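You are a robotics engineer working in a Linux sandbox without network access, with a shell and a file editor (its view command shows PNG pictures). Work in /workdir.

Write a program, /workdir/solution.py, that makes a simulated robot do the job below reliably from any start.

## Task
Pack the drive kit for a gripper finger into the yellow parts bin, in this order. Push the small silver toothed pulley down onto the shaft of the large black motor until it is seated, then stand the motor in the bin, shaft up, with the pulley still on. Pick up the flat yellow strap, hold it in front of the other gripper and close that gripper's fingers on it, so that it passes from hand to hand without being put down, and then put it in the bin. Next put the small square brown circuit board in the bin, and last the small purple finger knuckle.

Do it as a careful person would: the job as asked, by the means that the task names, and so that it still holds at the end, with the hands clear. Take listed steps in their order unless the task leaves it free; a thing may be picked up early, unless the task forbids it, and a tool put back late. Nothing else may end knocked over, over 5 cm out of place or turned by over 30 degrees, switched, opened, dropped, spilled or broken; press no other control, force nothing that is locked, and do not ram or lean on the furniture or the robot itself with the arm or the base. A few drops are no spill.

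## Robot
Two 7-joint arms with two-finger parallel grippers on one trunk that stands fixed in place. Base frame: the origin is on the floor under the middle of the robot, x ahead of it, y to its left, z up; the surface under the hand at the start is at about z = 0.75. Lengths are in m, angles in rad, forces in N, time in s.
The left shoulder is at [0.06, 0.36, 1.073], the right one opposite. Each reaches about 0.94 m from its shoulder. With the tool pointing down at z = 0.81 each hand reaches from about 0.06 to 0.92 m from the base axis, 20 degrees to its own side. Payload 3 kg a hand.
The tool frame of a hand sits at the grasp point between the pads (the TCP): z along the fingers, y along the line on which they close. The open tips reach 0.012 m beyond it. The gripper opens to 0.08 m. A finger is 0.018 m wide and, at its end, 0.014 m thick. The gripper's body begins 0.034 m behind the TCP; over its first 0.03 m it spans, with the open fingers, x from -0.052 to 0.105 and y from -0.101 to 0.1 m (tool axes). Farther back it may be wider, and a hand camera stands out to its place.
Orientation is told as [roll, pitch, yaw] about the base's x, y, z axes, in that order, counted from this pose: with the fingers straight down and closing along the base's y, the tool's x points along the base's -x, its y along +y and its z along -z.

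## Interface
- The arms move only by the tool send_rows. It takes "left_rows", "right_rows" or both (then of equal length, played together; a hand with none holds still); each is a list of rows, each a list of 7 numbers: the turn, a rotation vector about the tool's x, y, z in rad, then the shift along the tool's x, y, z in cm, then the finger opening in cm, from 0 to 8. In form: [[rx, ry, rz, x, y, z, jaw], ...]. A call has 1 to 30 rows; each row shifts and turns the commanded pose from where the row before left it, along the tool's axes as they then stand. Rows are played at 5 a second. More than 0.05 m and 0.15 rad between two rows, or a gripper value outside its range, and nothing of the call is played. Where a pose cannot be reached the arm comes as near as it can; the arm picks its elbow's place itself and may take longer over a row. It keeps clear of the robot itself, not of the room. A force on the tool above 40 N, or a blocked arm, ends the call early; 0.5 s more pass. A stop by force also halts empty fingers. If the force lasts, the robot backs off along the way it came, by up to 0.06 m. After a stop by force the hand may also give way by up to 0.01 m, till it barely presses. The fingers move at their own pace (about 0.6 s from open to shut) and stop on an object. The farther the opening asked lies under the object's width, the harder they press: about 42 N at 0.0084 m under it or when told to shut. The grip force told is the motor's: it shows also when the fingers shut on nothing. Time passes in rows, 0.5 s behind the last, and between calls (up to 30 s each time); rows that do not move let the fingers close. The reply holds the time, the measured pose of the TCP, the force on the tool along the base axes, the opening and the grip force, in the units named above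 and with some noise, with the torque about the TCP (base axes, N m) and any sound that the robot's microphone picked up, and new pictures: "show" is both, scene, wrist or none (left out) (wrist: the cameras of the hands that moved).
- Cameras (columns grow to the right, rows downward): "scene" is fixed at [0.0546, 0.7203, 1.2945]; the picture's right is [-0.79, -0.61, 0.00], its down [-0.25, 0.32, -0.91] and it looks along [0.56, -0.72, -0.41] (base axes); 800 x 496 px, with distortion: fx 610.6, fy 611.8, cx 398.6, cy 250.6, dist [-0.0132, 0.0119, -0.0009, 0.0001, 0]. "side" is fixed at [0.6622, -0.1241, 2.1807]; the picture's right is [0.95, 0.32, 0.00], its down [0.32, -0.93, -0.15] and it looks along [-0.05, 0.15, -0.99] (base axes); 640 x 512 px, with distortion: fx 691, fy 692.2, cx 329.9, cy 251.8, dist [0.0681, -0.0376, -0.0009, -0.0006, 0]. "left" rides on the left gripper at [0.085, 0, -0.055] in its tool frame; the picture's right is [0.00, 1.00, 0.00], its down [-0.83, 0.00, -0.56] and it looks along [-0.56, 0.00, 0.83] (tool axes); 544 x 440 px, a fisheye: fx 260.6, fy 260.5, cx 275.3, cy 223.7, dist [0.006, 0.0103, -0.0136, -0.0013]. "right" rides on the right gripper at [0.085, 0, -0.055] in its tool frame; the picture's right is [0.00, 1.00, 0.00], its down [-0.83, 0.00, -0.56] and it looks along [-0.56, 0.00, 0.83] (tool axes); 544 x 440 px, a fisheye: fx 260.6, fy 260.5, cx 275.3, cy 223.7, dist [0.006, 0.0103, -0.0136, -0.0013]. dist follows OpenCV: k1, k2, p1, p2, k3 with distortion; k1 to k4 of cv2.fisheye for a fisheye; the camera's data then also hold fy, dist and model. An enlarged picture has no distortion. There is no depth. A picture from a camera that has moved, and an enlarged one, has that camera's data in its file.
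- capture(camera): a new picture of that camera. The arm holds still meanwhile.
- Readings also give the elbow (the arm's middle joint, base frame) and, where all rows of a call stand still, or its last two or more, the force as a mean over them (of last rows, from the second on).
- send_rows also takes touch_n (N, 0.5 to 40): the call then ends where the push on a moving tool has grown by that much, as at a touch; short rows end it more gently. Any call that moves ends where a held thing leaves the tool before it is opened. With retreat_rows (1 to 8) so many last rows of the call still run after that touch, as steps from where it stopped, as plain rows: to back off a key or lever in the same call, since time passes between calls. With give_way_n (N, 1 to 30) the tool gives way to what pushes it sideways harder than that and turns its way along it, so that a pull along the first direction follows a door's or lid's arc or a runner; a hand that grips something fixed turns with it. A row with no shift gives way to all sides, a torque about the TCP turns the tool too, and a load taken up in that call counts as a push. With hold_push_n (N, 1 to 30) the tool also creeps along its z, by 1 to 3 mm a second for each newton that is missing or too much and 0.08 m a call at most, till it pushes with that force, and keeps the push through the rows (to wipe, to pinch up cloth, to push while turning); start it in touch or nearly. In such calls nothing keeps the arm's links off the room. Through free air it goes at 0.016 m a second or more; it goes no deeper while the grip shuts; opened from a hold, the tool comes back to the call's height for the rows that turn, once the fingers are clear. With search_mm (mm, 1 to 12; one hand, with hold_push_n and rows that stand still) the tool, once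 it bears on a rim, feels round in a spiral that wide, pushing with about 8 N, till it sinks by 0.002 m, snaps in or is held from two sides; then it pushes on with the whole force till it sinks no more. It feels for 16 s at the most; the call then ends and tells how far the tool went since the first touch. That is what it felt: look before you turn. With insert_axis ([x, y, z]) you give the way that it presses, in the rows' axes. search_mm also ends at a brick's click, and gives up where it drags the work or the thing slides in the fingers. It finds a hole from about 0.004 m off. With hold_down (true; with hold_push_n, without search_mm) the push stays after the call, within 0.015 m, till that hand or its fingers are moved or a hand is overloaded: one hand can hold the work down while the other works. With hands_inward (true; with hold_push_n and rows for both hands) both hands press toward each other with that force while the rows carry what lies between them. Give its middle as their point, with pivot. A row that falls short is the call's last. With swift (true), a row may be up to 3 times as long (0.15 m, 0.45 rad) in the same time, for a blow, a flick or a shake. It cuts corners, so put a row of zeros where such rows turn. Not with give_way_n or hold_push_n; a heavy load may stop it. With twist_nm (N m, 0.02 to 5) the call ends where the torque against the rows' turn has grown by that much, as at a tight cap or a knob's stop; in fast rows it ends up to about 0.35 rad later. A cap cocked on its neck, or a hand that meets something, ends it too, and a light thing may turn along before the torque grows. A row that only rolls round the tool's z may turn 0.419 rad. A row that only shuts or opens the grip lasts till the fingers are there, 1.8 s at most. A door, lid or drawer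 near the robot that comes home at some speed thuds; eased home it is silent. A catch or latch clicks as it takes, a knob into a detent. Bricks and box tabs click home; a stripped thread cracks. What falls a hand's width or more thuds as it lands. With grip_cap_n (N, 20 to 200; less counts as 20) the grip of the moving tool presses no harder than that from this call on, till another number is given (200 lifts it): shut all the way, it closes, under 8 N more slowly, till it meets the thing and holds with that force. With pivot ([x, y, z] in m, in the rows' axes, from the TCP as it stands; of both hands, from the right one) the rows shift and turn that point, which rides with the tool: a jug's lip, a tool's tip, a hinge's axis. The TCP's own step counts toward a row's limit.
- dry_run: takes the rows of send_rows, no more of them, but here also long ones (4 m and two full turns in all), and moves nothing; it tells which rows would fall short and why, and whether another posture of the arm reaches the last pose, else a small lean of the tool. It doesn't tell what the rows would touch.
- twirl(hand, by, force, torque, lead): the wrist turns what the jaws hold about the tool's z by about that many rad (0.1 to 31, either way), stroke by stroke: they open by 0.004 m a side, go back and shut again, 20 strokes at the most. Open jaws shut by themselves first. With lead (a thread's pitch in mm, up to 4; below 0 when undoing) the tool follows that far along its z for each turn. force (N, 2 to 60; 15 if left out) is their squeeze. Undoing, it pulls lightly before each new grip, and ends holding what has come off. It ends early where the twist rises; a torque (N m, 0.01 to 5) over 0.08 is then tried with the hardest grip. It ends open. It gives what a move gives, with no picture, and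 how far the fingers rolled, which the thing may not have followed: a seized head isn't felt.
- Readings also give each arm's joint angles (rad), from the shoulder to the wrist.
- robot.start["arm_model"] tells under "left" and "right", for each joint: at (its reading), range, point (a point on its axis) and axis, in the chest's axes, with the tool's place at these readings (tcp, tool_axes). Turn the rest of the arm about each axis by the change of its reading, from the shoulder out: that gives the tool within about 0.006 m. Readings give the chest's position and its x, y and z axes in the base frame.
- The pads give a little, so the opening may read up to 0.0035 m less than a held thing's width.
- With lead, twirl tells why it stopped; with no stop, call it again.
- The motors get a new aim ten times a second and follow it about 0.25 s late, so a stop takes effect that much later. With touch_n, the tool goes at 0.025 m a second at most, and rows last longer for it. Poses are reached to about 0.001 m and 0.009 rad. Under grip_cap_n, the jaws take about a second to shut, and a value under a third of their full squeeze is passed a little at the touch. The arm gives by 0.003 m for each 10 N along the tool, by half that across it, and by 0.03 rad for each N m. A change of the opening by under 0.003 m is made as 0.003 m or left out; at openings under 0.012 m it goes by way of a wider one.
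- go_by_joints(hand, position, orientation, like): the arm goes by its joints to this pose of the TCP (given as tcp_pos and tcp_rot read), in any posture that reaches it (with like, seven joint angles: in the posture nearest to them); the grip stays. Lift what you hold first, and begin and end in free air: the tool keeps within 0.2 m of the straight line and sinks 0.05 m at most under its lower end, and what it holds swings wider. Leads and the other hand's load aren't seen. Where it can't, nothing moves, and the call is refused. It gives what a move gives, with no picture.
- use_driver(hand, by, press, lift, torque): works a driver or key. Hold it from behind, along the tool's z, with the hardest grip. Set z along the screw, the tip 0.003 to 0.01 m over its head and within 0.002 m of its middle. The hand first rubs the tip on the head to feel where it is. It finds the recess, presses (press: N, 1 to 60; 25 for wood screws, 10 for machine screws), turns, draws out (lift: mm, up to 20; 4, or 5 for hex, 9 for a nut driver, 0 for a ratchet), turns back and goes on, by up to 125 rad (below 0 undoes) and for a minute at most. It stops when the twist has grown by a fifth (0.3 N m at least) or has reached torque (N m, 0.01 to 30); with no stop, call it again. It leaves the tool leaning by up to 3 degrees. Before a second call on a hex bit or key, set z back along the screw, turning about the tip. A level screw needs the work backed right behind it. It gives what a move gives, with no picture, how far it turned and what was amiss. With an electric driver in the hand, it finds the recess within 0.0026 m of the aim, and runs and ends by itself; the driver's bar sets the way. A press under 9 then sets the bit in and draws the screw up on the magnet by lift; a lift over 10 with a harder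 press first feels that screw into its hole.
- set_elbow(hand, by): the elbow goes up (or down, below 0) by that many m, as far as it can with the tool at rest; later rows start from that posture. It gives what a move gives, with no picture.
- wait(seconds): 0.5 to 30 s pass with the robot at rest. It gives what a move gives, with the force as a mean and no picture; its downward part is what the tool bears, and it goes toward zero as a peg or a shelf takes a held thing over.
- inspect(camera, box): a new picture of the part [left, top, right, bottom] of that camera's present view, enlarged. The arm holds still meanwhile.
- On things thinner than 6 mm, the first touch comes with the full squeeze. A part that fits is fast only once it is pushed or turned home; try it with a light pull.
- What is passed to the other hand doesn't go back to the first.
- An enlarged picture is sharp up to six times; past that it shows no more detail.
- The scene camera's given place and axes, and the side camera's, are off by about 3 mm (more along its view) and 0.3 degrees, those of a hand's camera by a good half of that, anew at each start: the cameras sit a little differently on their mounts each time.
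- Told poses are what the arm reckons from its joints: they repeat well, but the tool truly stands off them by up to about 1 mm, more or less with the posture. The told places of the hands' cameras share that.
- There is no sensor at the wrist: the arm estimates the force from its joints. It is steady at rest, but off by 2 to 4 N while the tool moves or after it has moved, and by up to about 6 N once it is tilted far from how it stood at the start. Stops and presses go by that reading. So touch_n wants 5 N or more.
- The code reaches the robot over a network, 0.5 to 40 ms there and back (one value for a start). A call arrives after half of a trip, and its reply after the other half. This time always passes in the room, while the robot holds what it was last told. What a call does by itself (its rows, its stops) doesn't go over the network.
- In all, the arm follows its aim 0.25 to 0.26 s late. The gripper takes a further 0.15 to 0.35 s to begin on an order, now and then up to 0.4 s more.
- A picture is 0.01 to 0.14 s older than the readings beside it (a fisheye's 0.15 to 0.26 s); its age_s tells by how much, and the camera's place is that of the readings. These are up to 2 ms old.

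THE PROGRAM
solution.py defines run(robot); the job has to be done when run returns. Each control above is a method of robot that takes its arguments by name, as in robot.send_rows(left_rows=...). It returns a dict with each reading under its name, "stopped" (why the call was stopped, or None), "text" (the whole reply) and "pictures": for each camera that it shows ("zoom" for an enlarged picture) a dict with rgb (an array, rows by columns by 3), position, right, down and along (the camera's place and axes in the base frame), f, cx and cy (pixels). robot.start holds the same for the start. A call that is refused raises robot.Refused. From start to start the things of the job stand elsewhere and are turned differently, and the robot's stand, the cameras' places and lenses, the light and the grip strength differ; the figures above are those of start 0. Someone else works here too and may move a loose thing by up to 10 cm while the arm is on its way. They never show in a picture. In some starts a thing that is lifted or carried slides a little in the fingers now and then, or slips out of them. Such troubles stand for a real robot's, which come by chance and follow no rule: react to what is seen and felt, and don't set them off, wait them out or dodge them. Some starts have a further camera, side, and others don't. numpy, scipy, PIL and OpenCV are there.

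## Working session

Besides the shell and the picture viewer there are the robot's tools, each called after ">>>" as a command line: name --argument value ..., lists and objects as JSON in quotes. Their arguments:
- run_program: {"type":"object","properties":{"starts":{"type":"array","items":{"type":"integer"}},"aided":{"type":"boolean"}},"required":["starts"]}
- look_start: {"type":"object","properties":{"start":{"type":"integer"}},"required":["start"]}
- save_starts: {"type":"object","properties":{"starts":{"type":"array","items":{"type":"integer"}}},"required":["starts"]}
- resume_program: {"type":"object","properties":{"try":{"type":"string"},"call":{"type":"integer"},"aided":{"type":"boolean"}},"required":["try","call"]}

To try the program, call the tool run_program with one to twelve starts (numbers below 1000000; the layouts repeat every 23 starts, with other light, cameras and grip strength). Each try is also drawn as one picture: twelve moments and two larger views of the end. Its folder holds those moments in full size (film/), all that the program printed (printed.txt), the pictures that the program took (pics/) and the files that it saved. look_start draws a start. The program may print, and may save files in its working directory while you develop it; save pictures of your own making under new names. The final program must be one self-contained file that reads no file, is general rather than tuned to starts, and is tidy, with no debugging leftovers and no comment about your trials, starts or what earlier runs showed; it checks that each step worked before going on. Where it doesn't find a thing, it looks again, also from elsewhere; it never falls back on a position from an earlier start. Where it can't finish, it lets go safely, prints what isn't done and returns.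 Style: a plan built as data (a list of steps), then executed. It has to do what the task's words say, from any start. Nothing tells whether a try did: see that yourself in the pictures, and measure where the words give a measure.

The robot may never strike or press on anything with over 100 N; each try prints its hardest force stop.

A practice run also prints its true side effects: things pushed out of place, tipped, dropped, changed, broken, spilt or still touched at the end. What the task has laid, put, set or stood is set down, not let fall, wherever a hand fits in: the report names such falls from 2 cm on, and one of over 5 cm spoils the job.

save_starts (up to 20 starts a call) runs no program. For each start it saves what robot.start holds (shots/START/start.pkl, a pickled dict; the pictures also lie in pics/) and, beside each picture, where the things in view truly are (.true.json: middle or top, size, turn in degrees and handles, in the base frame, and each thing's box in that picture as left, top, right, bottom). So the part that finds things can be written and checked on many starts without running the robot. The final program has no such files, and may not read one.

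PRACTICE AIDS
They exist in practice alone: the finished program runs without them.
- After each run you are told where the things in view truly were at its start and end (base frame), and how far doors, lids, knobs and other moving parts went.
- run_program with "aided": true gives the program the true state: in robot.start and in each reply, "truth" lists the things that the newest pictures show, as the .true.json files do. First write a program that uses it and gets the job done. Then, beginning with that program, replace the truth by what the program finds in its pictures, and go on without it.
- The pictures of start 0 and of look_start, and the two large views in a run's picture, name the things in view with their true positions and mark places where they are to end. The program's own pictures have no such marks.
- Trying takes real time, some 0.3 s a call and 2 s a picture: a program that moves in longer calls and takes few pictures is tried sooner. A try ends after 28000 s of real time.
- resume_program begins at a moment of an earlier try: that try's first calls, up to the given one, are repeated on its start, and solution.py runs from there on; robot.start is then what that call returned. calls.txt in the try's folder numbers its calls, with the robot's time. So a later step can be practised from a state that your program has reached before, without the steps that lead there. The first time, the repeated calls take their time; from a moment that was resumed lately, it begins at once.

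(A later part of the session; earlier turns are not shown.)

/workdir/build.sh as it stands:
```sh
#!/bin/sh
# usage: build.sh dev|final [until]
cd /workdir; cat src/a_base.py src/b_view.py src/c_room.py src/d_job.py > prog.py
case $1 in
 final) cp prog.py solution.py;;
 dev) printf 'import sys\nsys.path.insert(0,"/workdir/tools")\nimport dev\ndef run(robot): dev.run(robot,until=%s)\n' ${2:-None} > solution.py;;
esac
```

```bash
cd /workdir && cat src/d_job.py
```

```text
# ---------------------------------------------------------------- the job

class Job:
    """The robot, what is known of the bench, and the steps of the plan."""

    def __init__(self, robot):
        self.robot = robot
        self.arms = [Arm(name, robot.start) for name in ("left", "right")]
        self.room = Room()
        self.surveys = 0
        self.put_away = set()
        self.receiver = {}
        self.snapped = False

    def other(self, arm):
        return self.arms[arm is self.arms[0]]

    def holder(self, name):
        return next((arm for arm in self.arms if arm.load and arm.load[0] == name), None)

    # ------------------------------------------------------------ moving

    def note(self, reply):
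        for arm in self.arms:
            arm.note(reply)
        self.snapped |= "snap" in str(reply.get("heard"))
        return reply

    def play(self, paths, **options):
        """Send the arms along paths {arm: poses}. Gives why they were stopped, if so; raises if a load is lost."""
        count = max(len(path) for path in paths.values())
        rows = {}
        for arm, path in paths.items():
            poses = np.array([arm.pose, *path, *[path[-1]] * (count - len(path))])
            steps = inverse(poses[:-1]) @ poses[1:]
            rows[f"{arm.name}_rows"] = np.column_stack([Rotation.from_matrix(steps[:, :3, :3]).as_rotvec(),
                                                        100 * steps[:, :3, 3], [100 * arm.jaw] * count]).tolist()
        for first in range(0, count, 30):
            part = {key: whole[first:first + 30] for key, whole in rows.items()}
            stopped = self.note(self.robot.send_rows(**part, **options))["stopped"]
            if stopped:
                break
        if stopped and "left the tool" in stopped:
            self.note(self.robot.wait(seconds=1))
        for arm in self.arms:
            if arm.load and arm.width < 0.003:
                (name, held), arm.load = arm.load, None
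                self.room.things[name] = standing(arm.pose @ held)
                raise Trouble(f"the {name} slipped out of the {arm.name} hand")
        return stopped

    def move(self, arm, *goals, stride=0.02, **options):
        """Go straight through these poses. Tells whether the hand got there without a stop."""
        return not self.play({arm: arm.path([arm.coordinates(goal) for goal in goals], stride)}, **options)

    def travel(self, arm, goal, alone=True):
        """Go to a pose by a clear way, once the other arm is out of the way."""
        if alone:
            self.park(self.other(arm))
        if not alike(arm.pose, goal, 0.003, 0.02):
            stopped = self.play({arm: self.room.route(arm, goal)})
            if not alike(arm.pose, goal, 0.015, 0.1):
                raise Trouble(f"the {arm.name} hand did not get where it should: {stopped}")

    def park(self, arm):
        goal = tool(PARK[0], arm.side * PARK[1], PARK[2])
        if not alike(arm.pose, goal, 0.03, 0.2):
            self.travel(arm, goal, alone=False)
            easy = arm.postures([goal])[0][0]
            if abs(arm.joints - easy).max() > 0.5:
                self.note(self.robot.go_by_joints(hand=arm.name, position=goal[:3, 3].tolist(),
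                                                  orientation=[0, 0, 0], like=easy.tolist()))

    def park_both(self):
        for arm in self.arms:
            self.park(arm)

    def lower(self, arm, goal, creep=0.012):
        """Come straight down to a pose, slowly at the end, ready to stop at a touch. Gives the height still missing."""
        self.move(arm, raised(goal, max(arm.pose[2, 3] - goal[2, 3], creep)))
        if self.move(arm, raised(goal, creep), stride=0.005, touch_n=10):
            self.move(arm, goal, stride=0.002, touch_n=7)
        return arm.pose[2, 3] - goal[2, 3]

    def rise(self, arm, height):
        if not self.move(arm, raised(arm.pose, height)):
            raise Trouble(f"the {arm.name} hand was stopped on its way up")

    def set_jaw(self, arm, opening, **options):
        arm.jaw = opening
        self.play({arm: [arm.pose]}, **options)

    def let_go(self, arm, opening):
        arm.load = None
        self.set_jaw(arm, opening)

    def shut_on(self, arm, grip):
        """Close the fingers and tell whether they have stopped on something of the right width."""
        self.set_jaw(arm, 0.0, grip_cap_n=20 if grip.rocked else 200)
        if abs(arm.width + 0.001 - grip.width) > 0.004:
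            self.set_jaw(arm, grip.opening)
            return False
        arm.load = grip.load
        return True

    def rock(self, arm):
        """Lean the hand and press lightly, so that the table turns a flat thing deeper into the fingers."""
        leaning = arm.pose @ ROCKING
        if self.move(arm, raised(arm.pose, 0.003), raised(leaning, 0.003)):
            self.move(arm, raised(leaning, -0.005), stride=0.002, touch_n=15)
        self.set_jaw(arm, 0.0, grip_cap_n=200)

    # ------------------------------------------------------------ looking

    def view(self, arm):
        self.note(self.robot.wait(seconds=0.5))
        return View(self.robot.capture(camera=arm.name)["pictures"][arm.name], arm.tint, arm.pose[:3, :3] @ arm.mount)

    def enlarge(self, arm, whole, name, pose):
        """An enlarged picture of where the whole picture shows a thing at this pose."""
        pixels = whole.project(carry(pose, SURFACE[name]))
        middle = (pixels.min(0) + pixels.max(0)) / 2
        half = min(max(0.6 * np.ptp(pixels, axis=0).max() + 14, 45), whole.size.min() / 2 - 1)
        middle = np.clip(middle, half, whole.size - half)
        reply = self.robot.inspect(camera=arm.name, box=[int(edge) for edge in (*middle - half, *middle + half)])
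        return View(reply["pictures"]["zoom"], whole.tint, arm.pose[:3, :3] @ arm.mount)

    def survey(self):
        """Look the bench over from above with both hands: find the things and map the obstacles."""
        if self.surveys:
            self.park_both()
        views = {arm: [] for arm in self.arms}
        self.play({arm: arm.path([arm.coordinates(raised(arm.pose, max(0, SURVEY[0][2] - arm.pose[2, 3])))])
                   for arm in self.arms})
        for x, y, z, *turn in np.add(SURVEY, self.surveys % 2 * np.array(ELSEWHERE)):
            yaw, pitch = np.radians(turn)
            self.play({arm: arm.path([arm.coordinates(tool(x, arm.side * y, z, -arm.side * yaw, pitch))])
                       for arm in self.arms})
            for arm in self.arms:
                views[arm].append((self.view(arm), arm.pose))
        if not self.surveys:
            for arm in self.arms:
                arm.tint = np.median([view.tint for view, _ in views[arm]], 0)
                arm.mount = np.median([mount_error(view, pose) for view, pose in views[arm]], 0)
                for view, pose in views[arm]:
                    view.position += pose[:3, :3] @ arm.mount
        self.surveys += 1
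        views = [view for arm in self.arms for view, _ in views[arm]]
        for name in SIZE:
            if not self.holder(name) and name not in self.put_away:
                self.room.place(name, find(name, views))
        self.room.map_obstacles(views)

    def locate(self, name):
        """Make sure that a thing's place is known, searching the bench again if it is not."""
        if name not in self.room.things:
            self.survey()
        if name not in self.room.things:
            raise Trouble(f"the {name} is nowhere to be seen")

    def look(self, arm, name):
        """Measure a thing anew from close by, as it may have been moved. Gives the close view of it."""
        whole = self.view(arm)
        expected = self.room.things.pop(name)
        candidates = spot(name, [whole], expected[:2, 3] - 0.15, expected[:2, 3] + 0.15, expected[2, 3])
        candidates.sort(key=lambda candidate: -candidate[0] - 0.3 * alike(candidate[1], expected, 0.01, np.inf))
        for _, guess in candidates[:3]:
            _, guess = refine(name, [whole], guess, (0.003,))
            close = self.enlarge(arm, whole, name, guess)
            fit, pose = refine(name, [close], guess, (0.002, 0.0007))
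            if fit > 0.4:
                self.room.things[name] = pose
                return close
        raise Trouble(f"the {name} is not where it was")

    def look_at_load(self, arm):
        """Measure how the hand holds its load, which may have slid in the fingers."""
        name, held = arm.load
        fit, held = refine_held(self.enlarge(arm, self.view(arm), name, arm.pose @ held), arm.pose, arm.load)
        if fit > 0.55:
            arm.load = name, held

    def confirm(self, name, seen):
        """Count a thing as put away. If it was not seen in its place, first seek it on the bench."""
        self.put_away.discard(name)
        if not seen:
            expected = self.room.things.get(name)
            self.survey()
            if name not in self.room.things:
                self.room.place(name, expected)
                print(f"the {name} has left the bench, but could not be seen in its place")
            elif not self.room.in_bin(name):
                raise Trouble(f"the {name} is still on the bench")
        self.put_away.add(name)

    # ------------------------------------------------------------ taking and putting

    def choose_grasp(self, name, arms, onward):
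        """The best (cost, arm, grip) for a thing, counting what onward(arm, grip) says of the next move."""
        choices = [grip for grip in grips(name) if grip.firm or not onward]
        options = []
        for arm in arms:
            hovers = [raised(self.room.things[name] @ grip.pose, HOVER) for grip in choices]
            away = [0.0 if alike(arm.pose, hover, 0.012, 0.15) else 0.4 for hover in hovers]
            options += [(cost, arm, grip) for cost, grip in zip(grasp_costs(self.room, arm, choices) + away, choices)]
        best, known = (np.inf, None, None), {arm: {} for arm in arms}
        for cost, arm, grip in sorted(options, key=lambda option: option[0]):
            if cost + 0.3 >= best[0]:
                break
            if grip.style not in known[arm] and len(known[arm]) < 4:
                known[arm][grip.style] = onward(arm, grip) if onward else 0.0
            total = cost + known[arm].get(grip.style, np.inf)
            if total < best[0]:
                best = total, arm, grip
        return best

    def reach_for(self, name, arms, onward):
        """Bring a hand over a thing that it has just measured. Gives (arm, grip).

        Where no hand can both take the thing and go on well with it, it is first shifted to a free spot.
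        """
        self.locate(name)
        looked, shifts = None, 0
        for _ in range(7):
            cost, arm, grip = self.choose_grasp(name, arms, onward)
            awkward = onward and not shifts and not looked and cost > DETOUR and self.choose_grasp(name, arms, None)[1]
            if arm is None or awkward and cost > DETOUR + min(onward(other, grips(name)[0]) for other in arms):
                if shifts == 2:
                    break
                self.make_reachable(name, arms, onward)
                looked, shifts = None, shifts + 1
                continue
            hover = raised(self.room.things[name] @ grip.pose, HOVER)
            if looked is arm and alike(arm.pose, hover, 0.025, 0.3):
                return arm, grip
            self.travel(arm, hover)
            self.look(arm, name)
            looked = arm
        raise Trouble(f"found no way to take the {name}")

    def make_reachable(self, name, arms, onward):
        """Shift a thing to a free spot between the arms, or else the motor that blocks the way to the pulley."""
        if not (onward and self.choose_grasp(name, arms, None)[1]):
            beside = "motor" in self.room.things and alike(self.room.things["motor"], self.room.things[name], 0.2, np.inf)
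            if name != "pulley" or not beside:
                self.room.place(name, None)
                raise Trouble(f"no hand can get at the {name}")
            name = "motor"
        spots = [spot for spot in free_spots(self.room, name) if not alike(spot, self.room.things[name], 0.04, np.inf)]
        self.set_down(self.take(name, arms), spots)

    def take(self, name, arms, onward=None, regrips=2):
        """Pick a thing off the table with one of these arms, and give that arm.

        onward(arm, grip) tells the cost of the next move. Without it the thing is only to be shifted:
        it stays low, and any grip will do.
        """
        arm, grip = self.reach_for(name, arms, onward)
        place = self.room.things[name]
        self.set_jaw(arm, grip.opening)
        missing = self.lower(arm, place @ grip.pose)
        if missing > 0.003 or not self.shut_on(arm, grip):
            self.rise(arm, HOVER - missing)
            raise Trouble(f"the fingers missed the {name}")
        del self.room.things[name]
        if grip.rocked:
            self.rock(arm)
        self.rise(arm, LOW)
        if name in EDGES:
            self.look_at_load(arm)
        if onward and regrips and grip_depth(arm.load) < FIRM:
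            self.set_down(arm, [place])
            return self.take(name, arms, onward, regrips - 1)
        return arm

    def set_down(self, arm, spots):
        """Put what the hand holds on the table, at the best of these frames."""
        name, held = arm.load
        opening = min(OPEN, arm.width + 0.016)
        spots = [spot @ frame(yaw=yaw) for spot in spots for yaw in (0, np.pi)]
        goals = [spot @ inverse(held) for spot in spots]
        costs = approach_cost(self.room, arm, goals, [hand_points(opening, arm.load)] * len(goals), ())
        costs += [0.1 * turn_between(arm.pose, goal) + 0.1 * (i // 2) for i, goal in enumerate(goals)]
        best = costs.argmin()
        if not np.isfinite(costs[best]):
            raise Trouble(f"found no place to put the {name} down")
        self.travel(arm, raised(goals[best], LOW))
        self.lower(arm, raised(goals[best], -0.001))
        self.let_go(arm, opening)
        self.room.things[name] = spots[best]
        self.rise(arm, HOVER)

    def empty_hands(self):
        for arm in self.arms:
            if arm.load:
                self.set_down(arm, free_spots(self.room, arm.load[0]))

    # ------------------------------------------------------------ the pulley

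    def line_up(self, arm):
        """Hold the pulley over the shaft and measure both. Gives the tool pose with the pulley seated."""
        looked = False
        for _ in range(5):
            cost, goal = shaft_place(self.room, arm, arm.load)
            if not np.isfinite(cost):
                raise Trouble("the hand with the pulley cannot get over the motor")
            if looked and alike(arm.pose, raised(goal, 0.045), 0.015, 0.15):
                return goal
            self.travel(arm, raised(goal, 0.045))
            self.look(arm, "motor")
            self.look_at_load(arm)
            looked = True
        raise Trouble("the motor does not stay in its place")

    def push_home(self, arm, goal, search):
        """Bring the pulley down the shaft, feeling for it if need be, and push. Tells whether it snapped home."""
        def push(**options):
            self.play({arm: [arm.pose] * 10}, hold_push_n=30, insert_axis=(-arm.pose[2, :3]).tolist(), **options)

        def on_shaft():
            return arm.pose[2, 3] - goal[2, 3] < (SHAFT_TOP - SEAT) / 2

        self.snapped = False
        self.lower(arm, goal, creep=0.02)
        if not on_shaft():
            push(search_mm=search)
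        if on_shaft() and not self.snapped:
            push()
        if on_shaft() and not self.snapped:
            self.move(arm, raised(arm.pose, -0.014), stride=0.001)
        self.move(arm, raised(arm.pose, GIVE * max(0, arm.force[2] - 4)))
        return self.snapped

    def seat_pulley(self):
        """Push the pulley down the motor's shaft until it snaps home, and see that it stays there."""
        self.locate("motor")
        if "pulley" not in self.put_away:
            arm = self.holder("pulley") or self.take("pulley", self.arms, lambda arm, grip: shaft_place(self.room, arm, grip.load)[0])
            for search in (2, 3):
                if self.push_home(arm, self.line_up(arm), search):
                    break
                self.rise(arm, 0.035)
            else:
                raise Trouble("the pulley did not snap onto the shaft")
            self.let_go(arm, 0.034)
            self.put_away.add("pulley")
            self.rise(arm, 0.06)
            self.confirm("pulley", shows_pulley_on(self.look(arm, "motor"), self.room.things["motor"]))

    # ------------------------------------------------------------ from hand to hand

    def hand_over(self, name):
        """One hand holds the thing up before the other, which takes it by its free end."""
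        if name in self.receiver:
            return
        self.locate("bin")
        takes = [Grip(name, yaw, SIZE[name][1], -0.007, shift=0.036) for yaw in (0, np.pi)]
        onward = {self.other(arm): bin_place(self.room, arm, takes[0].load, takes[0].width)[0] for arm in self.arms}
        giver = self.holder(name) or self.take(name, self.arms, lambda arm, grip: onward[arm])
        taker = self.other(giver)
        underside = frame(z=SIZE[name][2], roll=np.pi)
        fingers = inverse(giver.load[1])[:3, 3]
        options = []
        for take, spin in itertools.product(takes, np.arange(8) * np.pi / 4):
            held_at = frame(*MEETING, pitch=spin, roll=-giver.side * np.pi / 2)
            poses = {giver: held_at @ inverse(giver.load[1]), taker: held_at @ underside @ take.pose}
            if abs((underside @ take.pose)[0, 3] - fingers[0]) > 0.028:
                strain = sum(arm.postures([pose])[1][0] for arm, pose in poses.items())
                turns = [abs(arm.coordinates(pose)[5] - arm.coordinates(arm.pose)[5]) for arm, pose in poses.items()]
                options.append((strain + 0.1 * turns[0] + 0.3 * turns[1], take, poses[giver]))
        _, take, offer = min(options, key=lambda option: option[0])
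        self.travel(giver, offer)

        def accept(short_by=0.0):
            return giver.pose @ giver.load[1] @ underside @ take.pose @ frame(z=-short_by)

        self.set_jaw(taker, take.opening)
        self.travel(taker, accept(0.09), alone=False)
        self.look_at_load(giver)
        arrived = self.move(taker, accept(0.04)) and self.move(taker, accept(), stride=0.005, touch_n=10)
        if not (arrived and self.shut_on(taker, take)):
            self.move(taker, taker.pose @ frame(z=-0.09))
            raise Trouble(f"the {taker.name} hand missed the {name}")
        self.let_go(giver, take.opening)
        self.move(giver, giver.pose @ frame(z=-0.08))
        self.receiver[name] = taker
        self.park(giver)
        self.park(taker)

    # ------------------------------------------------------------ the bin

    def put_in_bin(self, name):
        arms = [self.receiver[name]] if name in self.receiver else self.arms
        arm = self.holder(name) or self.take(name, arms, lambda arm, grip: bin_place(self.room, arm, grip.load, grip.width)[0])
        _, goal = bin_place(self.room, arm, arm.load, arm.width)
        if goal is None:
            raise Trouble(f"the {arm.name} hand cannot bring the {name} into the bin")
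        self.travel(arm, bin_hover(goal))
        if not bin_stays(self.view(arm), self.room.things["bin"]):
            self.survey()
            raise Trouble("the bin was not where it had been")
        press = 0.003 if name == "motor" else 0.0
        missing = self.lower(arm, raised(goal, -press)) - press
        if missing > 0.012:
            self.move(arm, bin_hover(arm.pose))
            raise Trouble(f"the hand met something {100 * missing:.1f} cm above its place in the bin")
        self.room.things[name] = standing(arm.pose @ arm.load[1], TABLE + BIN_FLOOR)
        self.let_go(arm, release_opening(arm.width))
        self.move(arm, bin_hover(arm.pose))

    def seen_in_bin(self, name):
        """Look into the bin and tell whether a thing is there; the motor has to stand, with its pulley on."""
        (_, lookout), arm = min(((bin_lookout(self.room, arm), arm) for arm in self.arms), key=lambda option: option[0][0])
        self.travel(arm, lookout)
        whole = self.view(arm)
        if name not in ("motor", "strap"):
            return shows_colour_in(whole, self.room.things["bin"], name)
        expected = standing(self.room.things[name], TABLE + BIN_FLOOR)
        close = self.enlarge(arm, whole, name, expected)
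        if name == "strap":
            return shows_strap_at(close, expected)
        fit, pose = refine(name, [close], expected, (0.004, 0.002, 0.0007))
        if fit > 0.4:
            self.room.things[name] = pose
        return fit > 0.4 and shows_pulley_on(close, pose)

    def pack(self, name):
        """Put a thing in the bin and see that it is there."""
        self.locate("bin")
        if not self.room.in_bin(name):
            self.put_in_bin(name)
        self.confirm(name, self.seen_in_bin(name))


def attempt(job, title, action, *arguments):
    """Do something, and tell whether it went without trouble."""
    try:
        action(*arguments)
    except (Trouble, job.robot.Refused) as trouble:
        print(f"{title}: {trouble}")
        return False
    return True


def run(robot):
    job = Job(robot)
    for number, (title, step, arguments) in enumerate(PLAN):
        for tries in range(1, ATTEMPTS + 1):
            if attempt(job, title, getattr(job, step), *arguments):
                print("done:", title)
                break
            if tries % 2 == 0:
                attempt(job, "put down what is held", job.empty_hands)
        else:
            print("NOT done:", "; ".join(title for title, _, _ in PLAN[number:]))
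            break
    attempt(job, "take the hands away", job.park_both)
```

```bash
cd /workdir && cat tools/dev.py
```

```text
"""Development harness: logs pictures with truth; optionally replaces perception by truth."""
import sys, pickle, time, importlib, traceback
import numpy as np
sys.path.insert(0,'/workdir')
NAMES={'large stepper motor':'motor','parts bin':'bin','yellow motor strap':'strap','brown prototype board':'board','small purple finger knuckle':'knuckle','toothed pulley':'pulley','large stepper motor shaft':'shaft'}
class Spy:
    def __init__(s,robot):
        s.r=robot; s.start=robot.start; s.Refused=robot.Refused; s.truth={}; s.log=[]; s.trace=[]; s.tag=''; s.t=0; s.job=None; s.n=0; s.absorb(robot.start); s.fresh=set()
    def absorb(s,rep):
        s.fresh=set()
        for t in rep.get('truth',[]):
            if t['name'] in NAMES:
                n=NAMES[t['name']]; old=s.truth.get(n); s.truth[n]=t; s.fresh.add(n)
                held=s.job and (s.job.holder(n) or (n in('pulley','shaft') and s.job.holder('motor')))
                if old and not held and s.job and n in s.job.room.things and np.linalg.norm(np.subtract(old['centre'],t['centre']))>0.004 and np.linalg.norm(s.job.room.things[n][:2,3]-t['centre'][:2])>0.012:
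                    print(f'{n} is at',t['centre'],t.get('yaw'),t.get('tilt'),'was',old['centre'])
    def __getattr__(s,name):
        f=getattr(s.r,name)
        def call(**kw):
            rep=f(**kw); s.n+=1; s.t=rep.get('time_s',s.t)
            if rep.get('stopped') and 'as was asked' not in rep['stopped'] and 'bears again' not in rep['stopped'] or rep.get('heard') not in(None,'snap'): print((rep.get('stopped') or '')[:130],rep.get('heard') or '')
            if 'truth' in rep: s.absorb(rep)
            s.trace.append(dict(n=s.n,t=s.t,call=name,rows=len(kw.get('left_rows') or kw.get('right_rows') or []),rep={k:v for k,v in rep.items() if k not in('pictures','truth')},truth={n:s.truth[n] for n in s.fresh},loads={a.name:a.load for a in s.job.arms}))
            if rep.get('pictures'):
                k,p=list(rep['pictures'].items())[0]
                j=s.job
                s.log.append(dict(tag=s.tag,n=s.n,cam=kw.get('camera'),kind=k,pic=p,truth={n:s.truth[n] for n in s.truth},fresh=set(s.fresh),t=s.t,
                    arms={a.name:dict(pose=a.pose,load=a.load,width=a.width) for a in j.arms},things=dict(j.room.things),tint={a.name:a.tint for a in j.arms},mount={a.name:a.mount for a in j.arms}))
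            return rep
        return call
def true_pose(P,T,n):
    t=T[n]; c=np.array(t['centre']); yaw=np.radians(t.get('yaw',0))
    if n=='motor' : c[:2]-=0.0045*np.array([np.cos(yaw),np.sin(yaw)])
    if n=='motor' and 'shaft' in T and np.linalg.norm(c[:2]-T['shaft']['centre'][:2])<.003: c[:2]=(c[:2]+T['shaft']['centre'][:2])/2
    z=t['foot_top_z'][0] if 'foot_top_z' in t else .75
    return P.frame(c[0],c[1],z,yaw=yaw)
def run(robot,until=None):
    import prog as P
    spy=Spy(robot); J=P.Job
    init=J.__init__
    def __init__(self,r): init(self,r); spy.job=self
    J.__init__=__init__
    def err(n,pose):
        if n not in spy.truth: return '?'
        t=true_pose(P,spy.truth,n); d=pose[:3,:3].T@(pose-t)[:3,3]*0+(pose-t)[:3,3]*1000; per=360/P.SYMMETRY[n] if n!='bin' else 360
        a=(np.degrees(P.yaw_of(pose)-P.yaw_of(t))+per/2)%per-per/2
        return f'{n}[{d[0]:.1f} {d[1]:.1f} {a:.0f}]'
    for m in ('look','look_at_load','survey','seen_in_bin','put_in_bin','push_home','let_go'):
        def wrap(f,m=m):
            def g(self,*a,**k):
                old=spy.tag; spy.tag={'look':lambda:'look '+a[1],'seen_in_bin':lambda:'check '+a[0],'put_in_bin':lambda:'look bin','look_at_load':lambda:'load '+a[0].load[0]}.get(m,lambda:m)()
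                try:
                    n0=spy.n; t0=spy.t; before=a[0].load if m in('look_at_load','let_go') else None
                    if m=='let_go' and before and before[0] not in('pulley',) and self.room.in_bin(before[0]):
                        print('   release',before[0],a[0].name,'centre',round(P.carry(a[0].pose@before[1],(0,0,P.SIZE[before[0]][2]/2))[2]*1000-754-P.SIZE[before[0]][2]*500))
                    r=f(self,*a,**k)
                    if spy.truth and m=='survey': print('   survey',*[err(n,p) for n,p in self.room.things.items()])
                    if m=='survey' and len(self.room.things)+len(self.put_away-set(self.room.things))+sum(bool(x.load) for x in self.arms)<6: print('survey found only',list(self.room.things))
                    if spy.truth and m=='look': print('      ',a[0].name,err(a[1],self.room.things[a[1]]))
                    if m=='look_at_load':
                        n,h=a[0].load; mid=(0,0,P.SIZE[n][2]/2); c=P.carry(h,mid)*1000; d=P.grip_depth(a[0].load)*1000
                        e=np.round(c-P.carry(P.inverse(a[0].pose),spy.truth[n]['centre'])*1000,1) if n in spy.truth else ''
                        print('      ' if d>5.5 and h is not before[1] else 'LOAD',n,a[0].name[0],'unclear'*(h is before[1]),np.round(c,1),f'tilt {np.degrees(np.arctan2(h[0,2],-h[2,2])):.0f} depth {d:.1f} moved',np.round(c-P.carry(before[1],mid)*1000,1),'err',e)
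                    if m=='push_home': print('      ' if r else 'PUSH','push',r,f'{spy.n-n0} calls {spy.t-t0:.0f}s',np.round((P.inverse(a[1])@a[0].pose)[:3,3]*1000,1))
                    if m=='seen_in_bin' and not r: print('NOT SEEN',a[0])
                    return r
                finally: spy.tag=old
            return g
        setattr(J,m,wrap(getattr(J,m)))
    if until: del P.PLAN[until:]
    import builtins; full=open('full.txt','w',buffering=1)
    def pr(*a,**k):
        t=' '.join(map(str,a)); full.write(f'[{spy.t:.0f}s #{spy.n}] {t}\n')
        if not t.startswith(('done','   ')): builtins.print(f'#{spy.n}',t.strip())
    P.print=pr; globals()['print']=pr
    t0=time.time(); c0=time.process_time()
    try: P.run(spy)
    except Exception: traceback.print_exc(file=sys.stdout)
    finally:
        pickle.dump(spy.log,open('log.pkl','wb')); pickle.dump(spy.trace,open('trace.pkl','wb')); print(f'sim {spy.t:.0f}s real {time.time()-t0:.0f}s cpu {time.process_time()-c0:.0f}s calls {spy.n}')
```

```bash
cd /workdir && ./build.sh dev && cat solution.py
```

```text
import sys
sys.path.insert(0,"/workdir/tools")
import dev
def run(robot): dev.run(robot,until=None)
```

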